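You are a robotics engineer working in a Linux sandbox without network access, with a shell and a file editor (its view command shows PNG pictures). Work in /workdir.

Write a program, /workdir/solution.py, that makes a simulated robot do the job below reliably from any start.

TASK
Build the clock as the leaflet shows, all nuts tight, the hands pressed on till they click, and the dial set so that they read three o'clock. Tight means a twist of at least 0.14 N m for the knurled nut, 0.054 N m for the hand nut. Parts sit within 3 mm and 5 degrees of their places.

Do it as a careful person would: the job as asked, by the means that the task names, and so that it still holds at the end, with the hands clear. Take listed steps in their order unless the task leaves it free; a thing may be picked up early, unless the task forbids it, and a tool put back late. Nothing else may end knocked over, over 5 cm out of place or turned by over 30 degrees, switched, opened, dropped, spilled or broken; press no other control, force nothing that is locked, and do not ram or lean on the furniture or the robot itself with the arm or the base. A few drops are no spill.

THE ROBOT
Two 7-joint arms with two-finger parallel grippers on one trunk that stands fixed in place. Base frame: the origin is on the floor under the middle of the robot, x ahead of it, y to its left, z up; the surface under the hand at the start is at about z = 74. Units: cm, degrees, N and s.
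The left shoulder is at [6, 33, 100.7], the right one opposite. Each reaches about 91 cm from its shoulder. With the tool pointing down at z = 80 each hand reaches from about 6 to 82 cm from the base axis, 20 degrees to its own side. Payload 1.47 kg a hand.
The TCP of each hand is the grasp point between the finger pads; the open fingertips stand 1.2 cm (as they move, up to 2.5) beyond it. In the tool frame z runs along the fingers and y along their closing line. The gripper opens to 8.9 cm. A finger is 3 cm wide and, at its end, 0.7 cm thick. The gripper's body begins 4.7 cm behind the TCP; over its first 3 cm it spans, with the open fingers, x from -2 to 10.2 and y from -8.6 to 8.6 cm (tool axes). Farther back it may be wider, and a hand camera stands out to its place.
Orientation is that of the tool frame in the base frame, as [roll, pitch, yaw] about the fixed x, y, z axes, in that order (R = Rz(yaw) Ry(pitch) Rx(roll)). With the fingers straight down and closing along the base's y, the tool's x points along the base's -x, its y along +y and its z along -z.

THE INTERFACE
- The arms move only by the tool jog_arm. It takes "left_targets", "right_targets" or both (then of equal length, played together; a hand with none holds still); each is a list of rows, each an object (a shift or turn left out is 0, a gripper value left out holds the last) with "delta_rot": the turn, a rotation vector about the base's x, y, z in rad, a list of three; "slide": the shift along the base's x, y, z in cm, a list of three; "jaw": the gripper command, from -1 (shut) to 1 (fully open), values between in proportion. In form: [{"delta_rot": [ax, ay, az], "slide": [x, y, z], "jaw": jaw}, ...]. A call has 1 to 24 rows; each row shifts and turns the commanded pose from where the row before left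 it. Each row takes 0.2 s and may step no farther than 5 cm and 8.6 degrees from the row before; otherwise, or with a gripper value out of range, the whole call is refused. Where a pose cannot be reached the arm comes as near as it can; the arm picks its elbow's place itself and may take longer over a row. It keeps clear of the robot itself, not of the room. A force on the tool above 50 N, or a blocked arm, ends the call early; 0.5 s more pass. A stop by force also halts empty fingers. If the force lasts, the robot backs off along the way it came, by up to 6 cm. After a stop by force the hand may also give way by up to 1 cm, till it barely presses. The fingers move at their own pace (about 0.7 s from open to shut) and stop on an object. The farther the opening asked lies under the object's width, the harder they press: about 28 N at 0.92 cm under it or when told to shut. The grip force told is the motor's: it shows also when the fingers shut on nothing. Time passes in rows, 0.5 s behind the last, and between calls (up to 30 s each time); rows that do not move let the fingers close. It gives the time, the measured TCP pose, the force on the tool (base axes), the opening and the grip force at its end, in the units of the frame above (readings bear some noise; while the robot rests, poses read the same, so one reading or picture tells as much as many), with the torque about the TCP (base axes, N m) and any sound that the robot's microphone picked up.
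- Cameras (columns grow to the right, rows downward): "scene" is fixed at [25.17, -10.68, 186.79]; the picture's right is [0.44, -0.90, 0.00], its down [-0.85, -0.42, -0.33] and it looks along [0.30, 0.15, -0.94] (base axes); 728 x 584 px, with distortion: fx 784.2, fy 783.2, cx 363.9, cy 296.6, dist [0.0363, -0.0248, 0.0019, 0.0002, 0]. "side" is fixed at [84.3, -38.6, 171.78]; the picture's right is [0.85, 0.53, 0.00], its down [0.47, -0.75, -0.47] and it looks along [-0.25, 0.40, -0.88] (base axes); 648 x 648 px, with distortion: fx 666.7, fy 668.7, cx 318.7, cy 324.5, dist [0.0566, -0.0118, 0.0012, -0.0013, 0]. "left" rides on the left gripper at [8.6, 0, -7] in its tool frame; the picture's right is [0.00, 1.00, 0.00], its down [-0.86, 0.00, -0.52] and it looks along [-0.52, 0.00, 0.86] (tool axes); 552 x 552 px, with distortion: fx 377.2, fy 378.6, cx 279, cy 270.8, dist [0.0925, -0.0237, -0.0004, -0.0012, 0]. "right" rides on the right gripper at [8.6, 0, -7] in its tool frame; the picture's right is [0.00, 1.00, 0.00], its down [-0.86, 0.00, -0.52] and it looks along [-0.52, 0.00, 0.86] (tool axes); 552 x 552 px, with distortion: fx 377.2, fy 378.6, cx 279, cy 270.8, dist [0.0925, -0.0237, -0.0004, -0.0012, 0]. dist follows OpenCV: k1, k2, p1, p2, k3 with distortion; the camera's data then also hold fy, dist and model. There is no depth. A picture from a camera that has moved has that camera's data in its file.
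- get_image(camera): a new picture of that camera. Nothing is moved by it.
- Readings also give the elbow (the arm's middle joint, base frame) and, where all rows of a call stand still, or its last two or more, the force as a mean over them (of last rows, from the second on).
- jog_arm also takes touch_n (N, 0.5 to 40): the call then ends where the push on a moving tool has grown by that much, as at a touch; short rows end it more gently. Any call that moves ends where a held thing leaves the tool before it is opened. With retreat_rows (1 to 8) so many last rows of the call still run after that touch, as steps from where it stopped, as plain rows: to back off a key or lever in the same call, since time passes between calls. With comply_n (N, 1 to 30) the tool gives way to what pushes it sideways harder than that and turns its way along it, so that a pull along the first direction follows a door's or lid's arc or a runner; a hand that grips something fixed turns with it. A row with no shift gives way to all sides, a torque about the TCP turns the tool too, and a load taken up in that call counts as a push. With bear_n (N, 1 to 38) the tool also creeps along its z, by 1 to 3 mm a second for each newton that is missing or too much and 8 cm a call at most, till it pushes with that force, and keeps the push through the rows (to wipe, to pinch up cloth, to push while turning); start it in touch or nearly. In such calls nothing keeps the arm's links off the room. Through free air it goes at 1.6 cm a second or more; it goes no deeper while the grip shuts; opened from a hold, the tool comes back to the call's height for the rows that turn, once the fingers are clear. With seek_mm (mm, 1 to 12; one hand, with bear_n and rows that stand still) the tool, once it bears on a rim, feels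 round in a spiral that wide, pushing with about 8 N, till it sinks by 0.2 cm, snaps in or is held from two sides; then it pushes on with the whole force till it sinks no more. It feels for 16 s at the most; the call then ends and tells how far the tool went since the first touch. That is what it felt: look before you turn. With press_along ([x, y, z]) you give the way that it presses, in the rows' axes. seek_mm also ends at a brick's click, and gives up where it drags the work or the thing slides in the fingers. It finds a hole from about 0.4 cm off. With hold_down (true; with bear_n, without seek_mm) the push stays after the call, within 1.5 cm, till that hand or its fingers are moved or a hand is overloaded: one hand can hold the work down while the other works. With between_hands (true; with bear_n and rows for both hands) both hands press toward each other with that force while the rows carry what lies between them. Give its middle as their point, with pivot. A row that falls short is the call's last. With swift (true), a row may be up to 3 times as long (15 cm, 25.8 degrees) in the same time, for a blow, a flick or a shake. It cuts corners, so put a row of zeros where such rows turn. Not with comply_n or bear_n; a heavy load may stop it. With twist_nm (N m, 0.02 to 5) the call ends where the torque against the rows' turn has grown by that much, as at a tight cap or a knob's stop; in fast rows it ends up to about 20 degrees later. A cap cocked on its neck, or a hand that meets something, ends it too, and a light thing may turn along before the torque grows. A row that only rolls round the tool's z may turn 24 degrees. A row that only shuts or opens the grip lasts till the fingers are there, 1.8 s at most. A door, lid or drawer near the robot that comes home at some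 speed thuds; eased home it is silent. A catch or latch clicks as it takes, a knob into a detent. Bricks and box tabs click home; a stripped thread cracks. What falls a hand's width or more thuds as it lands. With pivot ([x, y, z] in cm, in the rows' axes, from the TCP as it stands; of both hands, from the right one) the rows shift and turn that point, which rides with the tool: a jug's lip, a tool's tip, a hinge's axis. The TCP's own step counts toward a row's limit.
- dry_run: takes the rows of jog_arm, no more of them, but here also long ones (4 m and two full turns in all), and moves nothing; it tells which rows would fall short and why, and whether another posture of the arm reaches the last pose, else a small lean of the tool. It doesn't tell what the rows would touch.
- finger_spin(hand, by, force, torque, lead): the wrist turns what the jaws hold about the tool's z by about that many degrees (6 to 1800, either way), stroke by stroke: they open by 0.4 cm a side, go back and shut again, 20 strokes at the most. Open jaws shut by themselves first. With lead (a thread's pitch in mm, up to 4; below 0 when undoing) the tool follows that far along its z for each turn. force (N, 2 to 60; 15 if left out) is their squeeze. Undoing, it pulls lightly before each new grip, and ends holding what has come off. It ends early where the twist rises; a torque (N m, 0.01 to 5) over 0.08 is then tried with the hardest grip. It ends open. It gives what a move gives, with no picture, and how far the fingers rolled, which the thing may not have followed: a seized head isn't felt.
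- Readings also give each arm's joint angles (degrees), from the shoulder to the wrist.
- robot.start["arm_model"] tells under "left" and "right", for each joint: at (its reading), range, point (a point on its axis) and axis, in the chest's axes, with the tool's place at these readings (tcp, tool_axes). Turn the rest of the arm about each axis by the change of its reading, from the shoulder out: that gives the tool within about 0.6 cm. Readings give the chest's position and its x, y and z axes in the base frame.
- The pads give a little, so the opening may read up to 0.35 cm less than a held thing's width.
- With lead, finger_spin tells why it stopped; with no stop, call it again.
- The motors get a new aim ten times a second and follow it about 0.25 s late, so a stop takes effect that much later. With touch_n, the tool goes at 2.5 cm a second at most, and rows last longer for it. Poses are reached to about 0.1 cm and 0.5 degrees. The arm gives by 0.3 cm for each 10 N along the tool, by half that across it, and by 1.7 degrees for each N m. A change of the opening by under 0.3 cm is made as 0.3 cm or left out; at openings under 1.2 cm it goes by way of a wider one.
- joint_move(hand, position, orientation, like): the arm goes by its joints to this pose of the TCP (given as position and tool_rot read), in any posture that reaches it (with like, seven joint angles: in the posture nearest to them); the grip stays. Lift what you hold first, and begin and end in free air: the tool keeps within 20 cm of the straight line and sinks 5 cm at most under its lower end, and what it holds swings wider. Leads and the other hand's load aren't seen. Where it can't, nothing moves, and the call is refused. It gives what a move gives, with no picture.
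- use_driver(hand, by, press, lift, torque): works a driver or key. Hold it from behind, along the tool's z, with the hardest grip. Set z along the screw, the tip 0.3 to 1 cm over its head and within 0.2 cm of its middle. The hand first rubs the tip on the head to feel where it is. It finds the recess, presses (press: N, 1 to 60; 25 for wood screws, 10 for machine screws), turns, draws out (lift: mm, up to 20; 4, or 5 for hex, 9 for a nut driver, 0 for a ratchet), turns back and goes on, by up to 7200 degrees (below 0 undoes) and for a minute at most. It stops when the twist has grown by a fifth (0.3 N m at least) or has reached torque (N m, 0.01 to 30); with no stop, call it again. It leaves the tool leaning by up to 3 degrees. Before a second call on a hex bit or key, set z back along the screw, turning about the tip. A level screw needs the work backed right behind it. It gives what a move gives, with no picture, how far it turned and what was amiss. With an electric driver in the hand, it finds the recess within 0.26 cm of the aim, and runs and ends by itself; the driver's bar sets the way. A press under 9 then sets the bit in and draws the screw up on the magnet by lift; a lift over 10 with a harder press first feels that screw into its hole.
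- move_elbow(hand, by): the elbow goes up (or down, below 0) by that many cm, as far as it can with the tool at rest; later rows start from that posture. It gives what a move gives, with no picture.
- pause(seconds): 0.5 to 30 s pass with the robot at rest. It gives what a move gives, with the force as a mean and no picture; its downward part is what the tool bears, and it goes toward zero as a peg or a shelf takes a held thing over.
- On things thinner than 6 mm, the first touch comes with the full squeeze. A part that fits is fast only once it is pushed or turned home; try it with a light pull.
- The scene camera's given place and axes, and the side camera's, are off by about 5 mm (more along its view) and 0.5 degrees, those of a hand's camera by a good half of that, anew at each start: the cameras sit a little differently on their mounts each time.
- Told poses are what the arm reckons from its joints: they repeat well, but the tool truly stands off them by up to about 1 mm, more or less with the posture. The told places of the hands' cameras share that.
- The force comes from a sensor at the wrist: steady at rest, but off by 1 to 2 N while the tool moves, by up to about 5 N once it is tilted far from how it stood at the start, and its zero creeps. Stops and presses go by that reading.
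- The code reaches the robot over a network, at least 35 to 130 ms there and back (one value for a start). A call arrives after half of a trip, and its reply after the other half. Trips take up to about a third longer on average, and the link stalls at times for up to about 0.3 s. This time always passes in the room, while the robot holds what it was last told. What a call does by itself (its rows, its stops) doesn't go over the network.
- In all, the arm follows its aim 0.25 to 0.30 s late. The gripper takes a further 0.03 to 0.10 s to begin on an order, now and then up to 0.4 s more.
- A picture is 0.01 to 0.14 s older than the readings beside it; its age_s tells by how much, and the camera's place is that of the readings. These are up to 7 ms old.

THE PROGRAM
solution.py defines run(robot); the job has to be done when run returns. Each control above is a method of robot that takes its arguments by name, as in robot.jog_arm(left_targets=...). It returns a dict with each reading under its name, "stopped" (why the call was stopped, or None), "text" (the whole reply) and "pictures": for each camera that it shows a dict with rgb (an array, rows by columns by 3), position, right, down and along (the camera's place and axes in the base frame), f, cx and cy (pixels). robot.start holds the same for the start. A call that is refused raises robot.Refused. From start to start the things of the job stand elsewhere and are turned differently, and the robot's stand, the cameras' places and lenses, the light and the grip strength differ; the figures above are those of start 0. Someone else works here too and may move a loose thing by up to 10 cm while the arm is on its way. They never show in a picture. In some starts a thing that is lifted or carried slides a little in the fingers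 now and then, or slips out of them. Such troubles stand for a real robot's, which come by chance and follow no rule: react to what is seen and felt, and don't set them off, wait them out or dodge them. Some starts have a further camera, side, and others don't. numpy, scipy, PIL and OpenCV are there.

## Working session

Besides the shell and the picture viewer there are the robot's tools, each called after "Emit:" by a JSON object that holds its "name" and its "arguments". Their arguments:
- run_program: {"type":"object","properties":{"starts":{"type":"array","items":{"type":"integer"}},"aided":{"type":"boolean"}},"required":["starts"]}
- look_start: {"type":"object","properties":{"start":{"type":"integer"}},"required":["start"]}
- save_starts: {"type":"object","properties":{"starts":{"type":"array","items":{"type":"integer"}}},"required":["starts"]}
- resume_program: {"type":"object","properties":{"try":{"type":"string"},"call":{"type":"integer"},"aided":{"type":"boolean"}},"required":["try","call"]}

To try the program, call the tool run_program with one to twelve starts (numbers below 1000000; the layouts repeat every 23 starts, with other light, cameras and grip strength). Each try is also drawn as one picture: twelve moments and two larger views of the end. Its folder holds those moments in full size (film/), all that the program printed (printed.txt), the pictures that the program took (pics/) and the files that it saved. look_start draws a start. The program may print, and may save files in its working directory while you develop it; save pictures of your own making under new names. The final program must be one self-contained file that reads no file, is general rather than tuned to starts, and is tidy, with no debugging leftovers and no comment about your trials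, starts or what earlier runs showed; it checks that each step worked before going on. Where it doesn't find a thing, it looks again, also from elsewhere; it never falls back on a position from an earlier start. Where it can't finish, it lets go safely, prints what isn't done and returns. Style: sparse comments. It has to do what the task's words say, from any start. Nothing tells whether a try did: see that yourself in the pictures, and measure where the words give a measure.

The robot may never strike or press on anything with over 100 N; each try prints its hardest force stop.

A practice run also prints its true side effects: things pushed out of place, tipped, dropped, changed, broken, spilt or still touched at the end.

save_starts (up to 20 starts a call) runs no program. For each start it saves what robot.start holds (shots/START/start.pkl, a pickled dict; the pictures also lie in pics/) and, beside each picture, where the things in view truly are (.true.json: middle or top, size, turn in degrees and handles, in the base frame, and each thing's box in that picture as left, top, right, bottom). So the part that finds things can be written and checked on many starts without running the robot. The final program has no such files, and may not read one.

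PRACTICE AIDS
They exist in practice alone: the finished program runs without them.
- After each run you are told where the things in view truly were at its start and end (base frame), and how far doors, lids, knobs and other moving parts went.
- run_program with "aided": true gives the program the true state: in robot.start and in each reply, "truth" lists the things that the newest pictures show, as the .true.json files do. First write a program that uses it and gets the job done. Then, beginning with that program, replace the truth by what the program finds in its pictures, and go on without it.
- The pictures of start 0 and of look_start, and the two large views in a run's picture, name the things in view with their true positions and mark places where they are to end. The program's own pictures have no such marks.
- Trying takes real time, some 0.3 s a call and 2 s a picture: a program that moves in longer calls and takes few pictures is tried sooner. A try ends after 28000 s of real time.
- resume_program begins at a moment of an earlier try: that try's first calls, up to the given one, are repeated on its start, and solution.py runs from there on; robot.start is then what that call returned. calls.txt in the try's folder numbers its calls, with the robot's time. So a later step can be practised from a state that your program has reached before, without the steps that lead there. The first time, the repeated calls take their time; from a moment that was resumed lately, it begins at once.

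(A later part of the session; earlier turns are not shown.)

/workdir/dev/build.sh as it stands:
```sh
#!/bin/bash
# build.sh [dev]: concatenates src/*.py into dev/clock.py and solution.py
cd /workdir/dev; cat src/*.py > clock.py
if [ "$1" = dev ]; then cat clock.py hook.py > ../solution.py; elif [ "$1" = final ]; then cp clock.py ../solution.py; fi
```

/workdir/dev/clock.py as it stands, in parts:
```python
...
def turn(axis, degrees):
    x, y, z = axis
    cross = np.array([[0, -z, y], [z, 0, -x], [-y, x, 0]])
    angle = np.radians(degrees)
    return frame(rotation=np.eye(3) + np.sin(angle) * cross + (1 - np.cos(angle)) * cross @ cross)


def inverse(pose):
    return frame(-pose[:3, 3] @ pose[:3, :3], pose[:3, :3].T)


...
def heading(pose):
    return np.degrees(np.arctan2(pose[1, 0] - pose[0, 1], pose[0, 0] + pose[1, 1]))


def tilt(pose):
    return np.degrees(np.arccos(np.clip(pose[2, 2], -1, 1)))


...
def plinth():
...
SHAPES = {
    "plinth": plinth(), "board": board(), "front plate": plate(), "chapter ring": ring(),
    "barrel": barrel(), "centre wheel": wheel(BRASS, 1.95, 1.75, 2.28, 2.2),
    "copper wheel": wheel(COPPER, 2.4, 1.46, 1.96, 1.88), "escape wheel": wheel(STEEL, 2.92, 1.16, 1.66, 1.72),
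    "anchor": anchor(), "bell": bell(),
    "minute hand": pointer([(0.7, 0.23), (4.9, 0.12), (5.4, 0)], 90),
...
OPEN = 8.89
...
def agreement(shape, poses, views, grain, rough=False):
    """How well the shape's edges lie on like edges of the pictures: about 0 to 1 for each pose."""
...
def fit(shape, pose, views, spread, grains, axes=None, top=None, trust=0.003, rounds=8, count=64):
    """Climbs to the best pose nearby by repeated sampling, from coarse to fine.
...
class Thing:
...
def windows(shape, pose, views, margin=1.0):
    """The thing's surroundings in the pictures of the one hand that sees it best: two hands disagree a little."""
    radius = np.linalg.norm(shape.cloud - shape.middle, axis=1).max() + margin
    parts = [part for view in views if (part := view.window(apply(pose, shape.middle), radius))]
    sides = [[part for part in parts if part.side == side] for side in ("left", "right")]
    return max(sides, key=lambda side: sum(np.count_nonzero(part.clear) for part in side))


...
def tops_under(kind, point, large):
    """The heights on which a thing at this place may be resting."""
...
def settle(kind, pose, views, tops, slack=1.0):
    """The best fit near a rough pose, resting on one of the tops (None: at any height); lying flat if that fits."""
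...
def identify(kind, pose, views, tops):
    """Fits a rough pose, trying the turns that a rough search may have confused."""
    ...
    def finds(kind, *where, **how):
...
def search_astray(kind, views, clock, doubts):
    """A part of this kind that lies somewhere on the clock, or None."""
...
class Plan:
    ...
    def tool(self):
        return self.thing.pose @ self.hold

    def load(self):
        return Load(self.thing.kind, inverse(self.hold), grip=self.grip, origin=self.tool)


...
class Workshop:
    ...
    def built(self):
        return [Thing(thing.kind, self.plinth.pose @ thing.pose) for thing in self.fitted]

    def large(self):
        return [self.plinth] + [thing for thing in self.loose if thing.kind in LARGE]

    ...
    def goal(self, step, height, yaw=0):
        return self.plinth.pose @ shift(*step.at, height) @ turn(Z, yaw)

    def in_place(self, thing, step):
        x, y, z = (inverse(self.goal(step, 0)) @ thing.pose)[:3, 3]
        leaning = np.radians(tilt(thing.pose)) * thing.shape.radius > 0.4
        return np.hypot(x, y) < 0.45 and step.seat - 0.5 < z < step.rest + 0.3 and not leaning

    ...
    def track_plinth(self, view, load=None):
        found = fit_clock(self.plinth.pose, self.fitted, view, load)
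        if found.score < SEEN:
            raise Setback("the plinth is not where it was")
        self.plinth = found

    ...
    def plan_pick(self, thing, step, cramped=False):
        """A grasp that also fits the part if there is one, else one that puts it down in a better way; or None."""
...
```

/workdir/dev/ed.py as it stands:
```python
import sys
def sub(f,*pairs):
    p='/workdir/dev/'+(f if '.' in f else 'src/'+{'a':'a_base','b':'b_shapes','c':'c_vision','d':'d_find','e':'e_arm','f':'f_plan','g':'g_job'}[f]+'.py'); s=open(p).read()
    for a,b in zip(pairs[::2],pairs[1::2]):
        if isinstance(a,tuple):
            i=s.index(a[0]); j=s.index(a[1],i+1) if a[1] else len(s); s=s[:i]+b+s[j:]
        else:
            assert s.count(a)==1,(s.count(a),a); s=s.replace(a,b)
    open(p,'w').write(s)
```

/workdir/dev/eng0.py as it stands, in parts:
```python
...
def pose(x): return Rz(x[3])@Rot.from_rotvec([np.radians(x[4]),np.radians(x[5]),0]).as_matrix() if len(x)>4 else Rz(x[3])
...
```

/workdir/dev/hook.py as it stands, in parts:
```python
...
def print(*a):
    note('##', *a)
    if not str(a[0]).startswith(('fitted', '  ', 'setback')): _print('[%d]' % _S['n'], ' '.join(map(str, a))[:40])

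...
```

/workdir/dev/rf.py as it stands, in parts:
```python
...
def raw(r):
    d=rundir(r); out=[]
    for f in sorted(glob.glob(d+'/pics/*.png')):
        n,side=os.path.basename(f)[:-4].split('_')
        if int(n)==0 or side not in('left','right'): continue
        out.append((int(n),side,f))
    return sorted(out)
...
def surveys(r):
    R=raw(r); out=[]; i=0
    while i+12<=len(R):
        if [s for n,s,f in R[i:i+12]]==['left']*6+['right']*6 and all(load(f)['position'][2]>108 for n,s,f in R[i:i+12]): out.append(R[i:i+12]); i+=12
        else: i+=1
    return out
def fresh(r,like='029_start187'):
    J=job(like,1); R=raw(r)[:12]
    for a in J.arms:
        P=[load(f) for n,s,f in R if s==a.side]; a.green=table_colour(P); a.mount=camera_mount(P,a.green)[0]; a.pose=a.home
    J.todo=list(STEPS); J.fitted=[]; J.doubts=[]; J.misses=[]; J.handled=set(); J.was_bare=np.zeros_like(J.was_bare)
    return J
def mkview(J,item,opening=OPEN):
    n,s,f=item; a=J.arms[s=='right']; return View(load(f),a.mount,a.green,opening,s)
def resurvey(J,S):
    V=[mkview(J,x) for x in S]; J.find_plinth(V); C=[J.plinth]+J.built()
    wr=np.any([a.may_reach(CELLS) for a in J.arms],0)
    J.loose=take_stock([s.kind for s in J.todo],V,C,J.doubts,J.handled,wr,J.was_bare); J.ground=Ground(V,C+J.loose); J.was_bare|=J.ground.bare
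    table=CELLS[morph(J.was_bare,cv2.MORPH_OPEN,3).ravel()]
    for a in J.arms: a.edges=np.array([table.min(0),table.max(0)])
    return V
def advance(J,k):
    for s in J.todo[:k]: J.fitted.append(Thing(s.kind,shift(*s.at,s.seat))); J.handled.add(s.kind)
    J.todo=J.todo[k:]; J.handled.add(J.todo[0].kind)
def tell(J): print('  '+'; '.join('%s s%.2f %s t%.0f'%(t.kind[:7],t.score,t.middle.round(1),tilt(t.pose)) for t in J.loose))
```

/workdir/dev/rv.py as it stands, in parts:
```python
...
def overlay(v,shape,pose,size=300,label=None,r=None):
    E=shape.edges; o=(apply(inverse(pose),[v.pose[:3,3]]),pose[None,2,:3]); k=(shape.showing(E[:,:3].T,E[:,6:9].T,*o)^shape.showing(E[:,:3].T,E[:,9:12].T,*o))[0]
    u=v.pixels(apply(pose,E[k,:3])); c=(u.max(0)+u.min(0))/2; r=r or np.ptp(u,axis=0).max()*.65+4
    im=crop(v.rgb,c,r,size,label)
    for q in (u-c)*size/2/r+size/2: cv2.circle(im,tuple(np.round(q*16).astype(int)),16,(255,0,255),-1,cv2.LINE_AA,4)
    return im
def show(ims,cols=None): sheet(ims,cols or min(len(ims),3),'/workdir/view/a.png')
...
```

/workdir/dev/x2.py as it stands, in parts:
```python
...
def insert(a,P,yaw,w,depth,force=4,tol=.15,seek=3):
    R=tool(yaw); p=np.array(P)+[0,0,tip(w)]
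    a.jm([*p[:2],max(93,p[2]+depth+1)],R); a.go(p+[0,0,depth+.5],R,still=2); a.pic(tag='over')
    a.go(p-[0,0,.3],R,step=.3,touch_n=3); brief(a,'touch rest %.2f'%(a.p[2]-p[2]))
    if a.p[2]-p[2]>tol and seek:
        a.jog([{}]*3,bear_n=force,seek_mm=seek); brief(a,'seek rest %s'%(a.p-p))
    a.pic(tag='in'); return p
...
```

```bash
cd /workdir/dev; cat > /tmp/e.py <<'EOF'
import sys; sys.path.insert(0,'/workdir/dev')
from ed import sub
sub('d','''            for zone in (fresh, inland & ~fresh, ~inland & ~fresh):
                candidates += finds(kind, cells[zone], toppled, keep=1 + small.count(kind))
''','''            for zone, keep in ((fresh, 3), (inland & ~fresh, min(6, 1 + 2 * len(small))), (~inland & ~fresh, 2)):
                candidates += finds(kind, cells[zone], toppled, keep)
''')
EOF
python3 /tmp/e.py; ./build.sh; export OMP_NUM_THREADS=1; L="$(python3 -c "import json;print(' '.join(json.load(open('layruns.json')).values()))")"; (python3 ts.py $L > /tmp/o1.txt 2>&1) & python3 ts.py 026_start128:341 026_start128:273 026_start119:448 025_start97:113 025_start95:217 026_start136:328 > /tmp/o2.txt 2>&1; wait; cut -c1-200 /tmp/o1.txt /tmp/o2.txt | grep -v 's $'; cat ../runs/030_start211/calls.txt | wc -l
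```

```text
021_start70 0 26s minute hand MISSING; FALSE minute hand s0.30 [91. 51. 75.]
025_start95 0 14s FALSE knurled nut s0.33 [ 79. -41.  75.]
017_start57 0 16s copper w s0.40 e0.1 y0 t65/64
019_start82 0 29s copper w s0.49 e0.2 y0 t59/59; anchor s0.50 e0.1 y0 t68/68; knurled  s0.59 e0.1 y0 t8/13
019_start60 0 23s anchor s0.47 e0.3 y1 t86/86
021_start78 0 13s bell s0.75 e0.2 y0 t4/0
024_start87 0 45s escape w s0.38 e0.1 y0 t1/0; FALSE knurled nut s0.26 [ 34. -29.  75.]
024_start90 0 17s FALSE knurled nut s0.34 [ 44. -59.  75.]
026_start128 341 46s escape w s0.40 e0.1 y0 t91/97; anchor s0.55 e0.3 y-0 t70/68; knurled  s0.50 e0.2 y0 t0/13
026_start128 273 46s escape w s0.57 e0.2 y0 t67/67; anchor s0.51 e0.3 y0 t68/68; knurled  s0.53 e0.1 y0 t0/13
026_start119 448 34s escape w s0.50 e0.1 y0 t67/67
025_start97 113 39s centre w s0.61 e0.1 y0 t46/46; escape w s0.60 e0.2 y0 t67/66; knurled  s0.79 e0.3 y0 t12/0
025_start95 217 39s escape w s0.49 e0.2 y0 t131/131; FALSE knurled nut s0.32 [ 79. -41.  75.]
026_start136 328 34s escape w s0.62 e0.0 y0 t67/67; FALSE knurled nut s0.36 [ 45. -59.  75.]
747
```

```bash
cd /workdir/dev; cat > w23.py <<'EOF'
from rf import *
r='030_start211'; R=raw(r); S=surveys(r); print([s[0][0] for s in S]); ins={x[0] for s in S for x in s}
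L=[x for x in R if x[0] not in ins and x[0]>S[2][0][0]-25][:24]
show([cv2.putText(cv2.resize(load(f)['rgb'][:480],(230,200),interpolation=cv2.INTER_AREA),str(n),(3,14),0,.5,(255,255,0)) for n,s,f in L],6)
EOF
OMP_NUM_THREADS=1 python3 w23.py
```

```text
[5, 258, 399, 425, 494, 542, 590]
```

View /workdir/view/a.png

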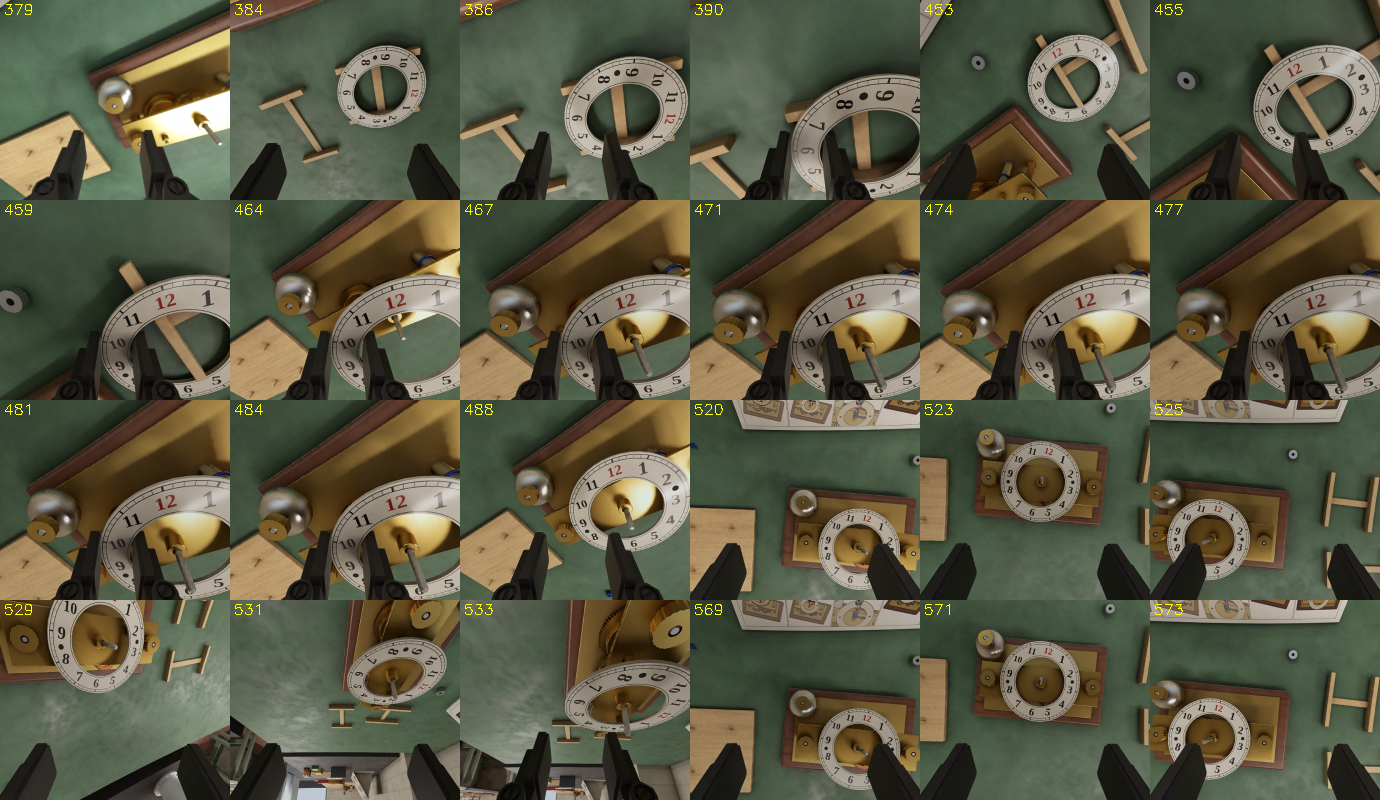

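```bash
cd /workdir/dev; cat > w24.py <<'EOF'
from rf import *
r='030_start211'; R=raw(r); S=surveys(r); J=fresh(r); resurvey(J,S[0]); advance(J,10); D={x[0]:x for x in R}
st=J.todo[0]; sh=SHAPES[st.kind]; ims=[]
for n in (520,523,525,569,571):
    v=mkview(J,D[n]); J.track_plinth(v); g=J.goal(st,8.0)
    p,s=fit(sh,g,windows(sh,g,[v]),(.3,.3,.4,3,3,3),(.4,.2,.1,.05)); q=inverse(g)@p
    print(n,'%.2f'%s,q[:3,3],'yaw %.1f tilt %.1f'%(heading(q),tilt(q)),'pl %.2f'%J.plinth.score)
for n,w in((464,2.59),(467,2.59),(471,2.59),(484,2.59),(488,4.5),(523,OPEN)):
    v=mkview(J,D[n],w); g=J.goal(st,8.0); print(n,v.tool[:3,3],'lean %.0f'%(180-tilt(v.tool)))
    if n>=471:
        p,s=fit(sh,g,windows(sh,g,[v]),(.3,.3,.4,3,3,3),(.4,.2,.1,.05)); q=inverse(g)@p; print('   %.2f'%s,q[:3,3],'yaw %.1f tilt %.1f'%(heading(q),tilt(q)))
    if n in(471,488,523): ims.append(overlay(v,sh,g,460))
show(ims,3); print([x[0] for x in R if x[0]>573 and x[0] not in {y[0] for s in S for y in s}][:22])
EOF
OMP_NUM_THREADS=1 python3 w24.py
```

```text
520 0.65 [-0.12 -0.05  0.48] yaw 7.2 tilt 0.4 pl 0.52
523 0.70 [-0.11 -0.03  0.4 ] yaw 7.6 tilt 0.7 pl 0.43
525 0.70 [-0.1  -0.05  0.44] yaw 7.9 tilt 0.4 pl 0.49
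569 0.83 [-0.07  0.08  0.5 ] yaw -9.9 tilt 0.5 pl 0.53
571 0.69 [-0.06  0.08  0.4 ] yaw 7.2 tilt 0.9 pl 0.43
464 [64.67  1.44 88.72] lean 3
467 [64.6   1.52 85.33] lean 3
471 [64.61  1.41 84.5 ] lean 2
   0.55 [0.08 0.03 0.5 ] yaw 4.5 tilt 2.3
484 [64.62  1.47 84.55] lean 5
   0.53 [-0.07  0.08  0.52] yaw 4.5 tilt 1.0
488 [64.61  1.47 90.18] lean 5
   0.60 [-0.09  0.03  0.56] yaw 7.3 tilt 0.6
523 [53.7  -1.48 95.47] lean 31
   0.70 [-0.1  -0.02  0.38] yaw 7.6 tilt 0.6
[577, 579, 581, 617, 619, 621, 626, 628, 630, 634, 639, 642, 650, 656, 658, 660, 664, 676, 678, 680, 684, 690]
```

View /workdir/view/a.png

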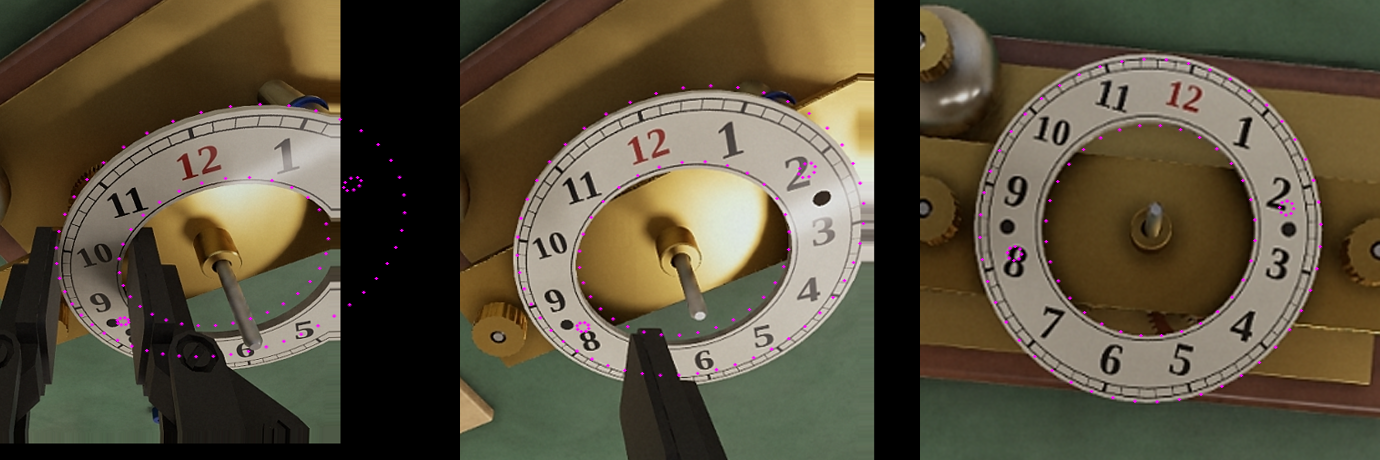

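```bash
cd /workdir/dev; cat > w25.py <<'EOF'
from rf import *
r='030_start211'; R=raw(r); S=surveys(r); J=fresh(r); resurvey(J,S[0]); advance(J,10); D={x[0]:x for x in R}; k='chapter ring'; sh=SHAPES[k]
def curve_(pose,V,g=.12):
    ys=np.arange(-90,90,1.); s=agreement(sh,np.array([pose@turn(Z,y) for y in ys]),windows(sh,pose,V),g); pk=[i for i in np.argsort(-s) if s[i]>=s[max(0,i-3):i+4].max()][:4]
    return [(int(ys[i]),round(s[i],3)) for i in pk],round(np.median(s),3)
for i in (2,3):
    V=resurvey(J,S[i]); t=[t for t in J.loose if t.kind==k][0]; print(i,'%.2f'%t.score,t.middle,'yaw %.1f t%.1f'%(heading(t.pose),tilt(t.pose)),curve_(t.pose,V))
ims=[]
for n,w in((453,OPEN),(455,4.09),(459,2.59)):
    V=[mkview(J,D[n],w)]; f=settle(k,t.pose,V,tops_under(k,t.middle,J.large()),.6); g=identify(k,f.pose,V,tops_under(k,t.middle,J.large()))
    print(n,'%.2f yaw %.1f t%.1f'%(f.score,heading(f.pose),tilt(f.pose)),f.middle,'| %.2f yaw %.1f t%.1f'%(g.score,heading(g.pose),tilt(g.pose)),g.middle,curve_(f.pose,V)); ims.append(overlay(V[0],sh,f.pose,400))
show(ims)
EOF
OMP_NUM_THREADS=1 python3 w25.py | sed 's/np.float64//g'
```

```text
2 0.72 [ 66.82 -22.47  75.04] yaw -103.8 t7.3 ([(0, (0.718)), (-18, (0.635)), (-11, (0.614)), (17, (0.604))], (0.54))
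3 0.79 [ 66.83 -22.49  75.07] yaw -104.0 t7.6 ([(0, (0.794)), (-18, (0.676)), (17, (0.667)), (47, (0.656))], (0.598))
453 0.79 yaw -103.9 t8.2 [ 66.89 -22.44  75.13] | 0.79 yaw -103.9 t8.1 [ 66.89 -22.44  75.13] ([(0, (0.805)), (-18, (0.684)), (17, (0.672)), (46, (0.664))], (0.611))
455 0.75 yaw -104.0 t8.3 [ 66.83 -22.41  75.14] | 0.75 yaw -103.9 t8.3 [ 66.83 -22.41  75.14] ([(0, (0.738)), (47, (0.69)), (33, (0.639)), (56, (0.638))], (0.581))
459 0.56 yaw -95.7 t8.7 [ 66.28 -21.85  75.18] | 0.64 yaw -112.2 t8.7 [ 66.29 -21.86  75.18] ([(2, (0.573)), (-17, (0.573)), (10, (0.571)), (-35, (0.54))], (0.444))
```

View /workdir/view/a.png

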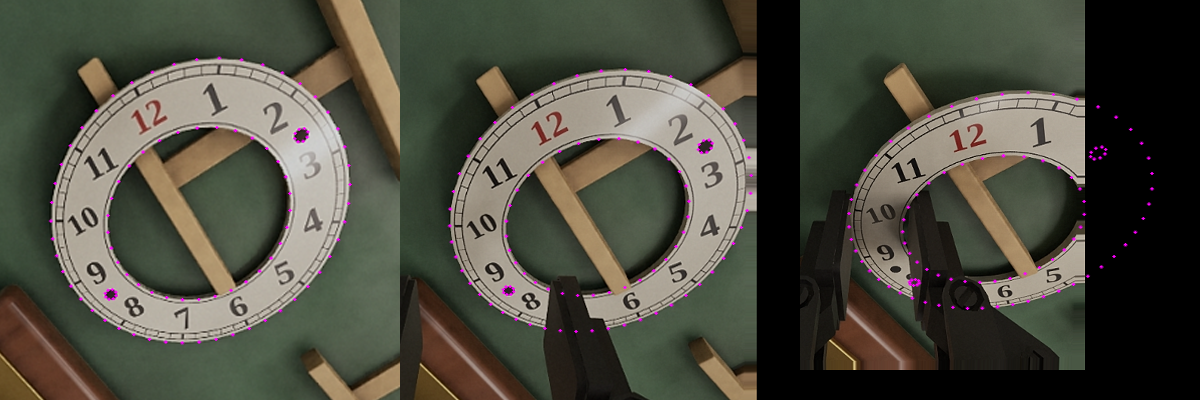

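```bash
cd /workdir/dev; cat > w26.py <<'EOF'
from rf import *
r='030_start211'; R=raw(r); S=surveys(r); J=fresh(r); resurvey(J,S[0]); advance(J,10); D={x[0]:x for x in R}; k='chapter ring'; sh=SHAPES[k]; st=J.todo[0]
resurvey(J,S[4]); tell(J); V=[mkview(J,D[n]) for n in (520,523,525)]
for v in V: J.track_plinth(v)
f=search_astray(k,V,[J.plinth]+J.built(),[]); q=inverse(J.goal(st,8.0))@f.pose; print('%.2f'%f.score,q[:3,3],heading(q),tilt(q),J.in_place(f,st))
J.loose.append(f); p=J.plan_pick(f,st); print(p.cost,p.arm.side,p.direct,p.load().pitch,p.tool[:3,3])
ims=[]
for n in (529,531,533,577,579,581,617,619,621,626):
    v=mkview(J,D[n]); print(n,v.side,v.tool[:3,3],'lean %.0f'%(180-tilt(v.tool)))
    if n in (533,581,621): ims.append(overlay(v,sh,f.pose,400,r=200))
show(ims)
EOF
OMP_NUM_THREADS=1 python3 w26.py | sed 's/np.float64//g'
```

```text
  board s0.58 [60.5 26.4 75. ] t0; hour ha s0.70 [81.5 29.4 74.5] t0; minute  s0.65 [37.5 12.9 74.5] t0; hand nu s1.09 [ 77.1 -15.3  74.5] t0
0.83 [-0.06 -0.03  0.53] -9.885550173068026 1.2074182697257333e-06 False
17.526516719526025 left False -30.0 [57.57 -0.71 84.98]
529 right [56.06  2.97 94.47] lean 30
531 right [56.09  2.83 94.47] lean 30
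533 right [57.4   0.36 88.89] lean 30
577 right [57.65  5.78 93.37] lean 40
579 right [57.65  5.64 93.28] lean 40
581 right [61.34  3.56 88.4 ] lean 40
617 right [63.42  5.54 95.53] lean 31
619 right [53.79 -1.54 95.5 ] lean 31
621 right [ 62.07 -10.33  95.48] lean 31
626 right [69.32 -8.96 92.51] lean 18
```

View /workdir/view/a.png

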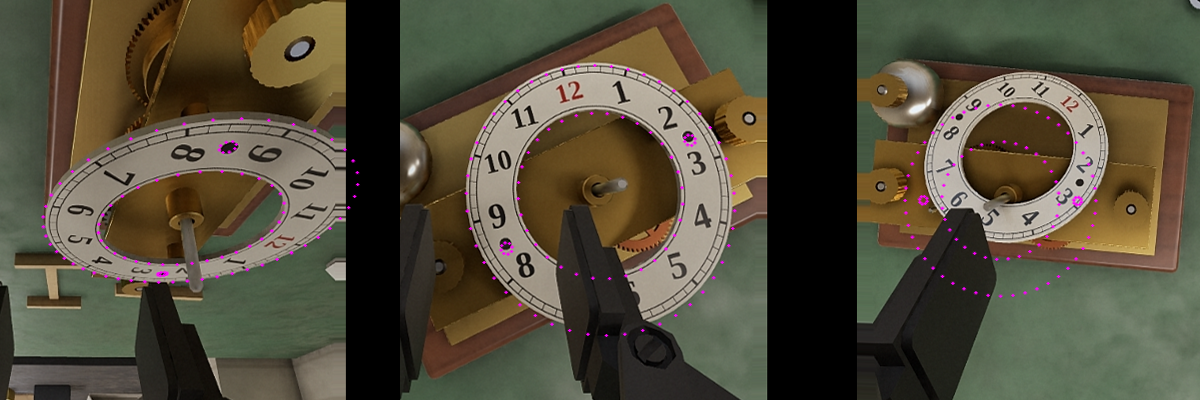

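```bash
cd /workdir; ls; ls dev dev/src dev/old; cat dev/build.sh; wc -l dev/src/*.py; diff -r dev/src dev/old/v030 | head -150
```

```text
dev
pics
runs
shots
solution.py
start0
view
dev:
__pycache__
bell.pkl
build.sh
c1.py
c2.py
c3.py
cal.pkl
cal0.pkl
cal1.pkl
cal20r.pkl
cam.py
cfg.json
clock.py
clocks.pkl
clocks.py
col.pkl
collect.py
data.py
e1.py
e10.py
e11.py
e12.py
e13.py
e14.py
e2.py
e3.py
e4.py
e5.py
e6.py
e7.py
e8.py
e9.py
ed.py
eng0.py
exp1.py
g.sh
hook.py
index.pkl
kin.py
layruns.json
leaf.py
lib0.py
lv.py
m1.py
m2.py
m3.py
m4.py
o1.txt
o2.txt
old
q.py
q2.py
refit0.pkl
refit1.pkl
reports.py
rf.py
rv.py
sb.py
sheet.py
slides.pkl
src
stock
surveys.py
t1.py
t10.py
t11.py
t12.py
t13.py
t14.py
t15.py
t16.py
t17.py
t18.py
t19.py
t2.py
t20.py
t21.py
t22.py
t3.py
t4.py
t5.py
t6.py
t7.py
t8.py
t9.py
tk.sh
topp.pkl
tr.sh
tracks.py
truth.py
ts.py
u1.py
u10.py
u2.py
u3.py
u4.py
u5.py
u6.py
u7.py
u8.py
u9.py
v1.py
v10.py
v11.py
v12.py
v13.py
v14.py
v15.py
v16.py
v17.py
v18.py
v19.py
v2.py
v20.py
v3.py
v4.py
v5.py
v6.py
v7.py
v8.py
v9.py
vt.py
w1.py
w10.py
w11.py
w12.py
w13.py
w14.py
w15.py
w16.py
w17.py
w18.py
w19.py
w2.py
w20.py
w21.py
w22.py
w23.py
w24.py
w25.py
w26.py
w3.py
w4.py
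w5.py
w6.py
w7.py
w8.py
w9.py
x1.py
x2.py

dev/old:
clock026.py
clock_014.py
final_023.py
final_030.py
src_014
src_016
src_018
v025
v026
v027
v030

dev/src:
a_base.py
b_shapes.py
c_vision.py
d_find.py
e_arm.py
f_plan.py
g_job.py
#!/bin/bash
# build.sh [dev]: concatenates src/*.py into dev/clock.py and solution.py
cd /workdir/dev; cat src/*.py > clock.py
if [ "$1" = dev ]; then cat clock.py hook.py > ../solution.py; elif [ "$1" = final ]; then cp clock.py ../solution.py; fi
    85 dev/src/a_base.py
   339 dev/src/b_shapes.py
   246 dev/src/c_vision.py
   446 dev/src/d_find.py
   232 dev/src/e_arm.py
   218 dev/src/f_plan.py
   701 dev/src/g_job.py
  2267 total
diff -r dev/src/d_find.py dev/old/v030/d_find.py
305,306c305,308
< def hemmed_in(thing, views, large):
<     """How much a small part's surroundings speak against it: a box's edge can look like a blade, a card's like a hub."""
---
> def hemmed_in(thing, views):
>     """How much of a blue part's surroundings is not seen to be bare: the edge of a box can look like a blade."""
>     if thing.shape.colour != BLUE:
>         return 0.0
310,313c312
<     if thing.shape.colour == BLUE:
<         return max(0.0, 0.75 - sum(material_share(views, halo, colour, 0.2).mean() for colour in (GREEN, WOOD)))
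<     explained = np.any([other.covers(halo[:, :2], 0.5) for other in large], 0)
<     return max(0.0, 0.6 * np.mean(material_share(views, halo, thing.shape.colour, 0.2) * ~explained) - 0.06)
---
>     return max(0.0, 0.75 - sum(material_share(views, halo, colour, 0.2).mean() for colour in (GREEN, WOOD)))
325c324
<             thing.score -= 0.12 * sum(thing.resembles(doubt) for doubt in doubts)
---
>             thing.score -= 0.12 * sum(thing.resembles(doubt) for doubt in doubts) + hemmed_in(thing, views)
329c328
<                 thing.score += 0.15 if new.query(thing.middle[:2])[0] < 1.5 else -hemmed_in(thing, views, large)
---
>                 thing.score += 0.15 * (np.linalg.norm(new - thing.middle[:2], axis=1) < 1.5).any()
339c338
<     new = cKDTree(ground.low[morph(was_bare, cv2.MORPH_ERODE, 3)[cell_index(ground.low)], :2])
---
>     new = ground.low[morph(was_bare, cv2.MORPH_ERODE, 3)[cell_index(ground.low)], :2]
346c345
<     # The others are looked for in all attitudes, with the sure ones blanked out, and zone by zone lest edges outshine them.
---
>     # The others are looked for in all attitudes, with the sure ones blanked out.
351d349
<     fresh, inland = new.query(cells)[0] < 1.5, morph(level, cv2.MORPH_ERODE, 7)[cell_index(cells)]
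356,357c354
<             for zone, keep in ((fresh, 3), (inland & ~fresh, min(6, 1 + 2 * len(small))), (~inland & ~fresh, 2)):
<                 candidates += finds(kind, cells[zone], toppled, keep)
---
>             candidates += finds(kind, cells, toppled, keep=2 + small.count(kind))
diff -r dev/src/e_arm.py dev/old/v030/e_arm.py
4d3
< UPRIGHT_REACH, FULL_REACH = 69.6, 88.0
54,57d52
< 
<     def may_reach(self, cells):
<         inside = (cells < self.edges[1] - 3).all(1) & (cells[:, 1] > self.edges[0, 1] + 3)
<         return inside & (np.linalg.norm(cells - self.shoulder, axis=1) < FULL_REACH)
diff -r dev/src/g_job.py dev/old/v030/g_job.py
49a50
> UPRIGHT_REACH, FULL_REACH = 69.6, 88.0
112c113
<         within_reach = np.any([arm.may_reach(CELLS) for arm in self.arms], 0)
---
>         within_reach = np.any([np.linalg.norm(CELLS - arm.shoulder, axis=1) < FULL_REACH for arm in self.arms], 0)
```

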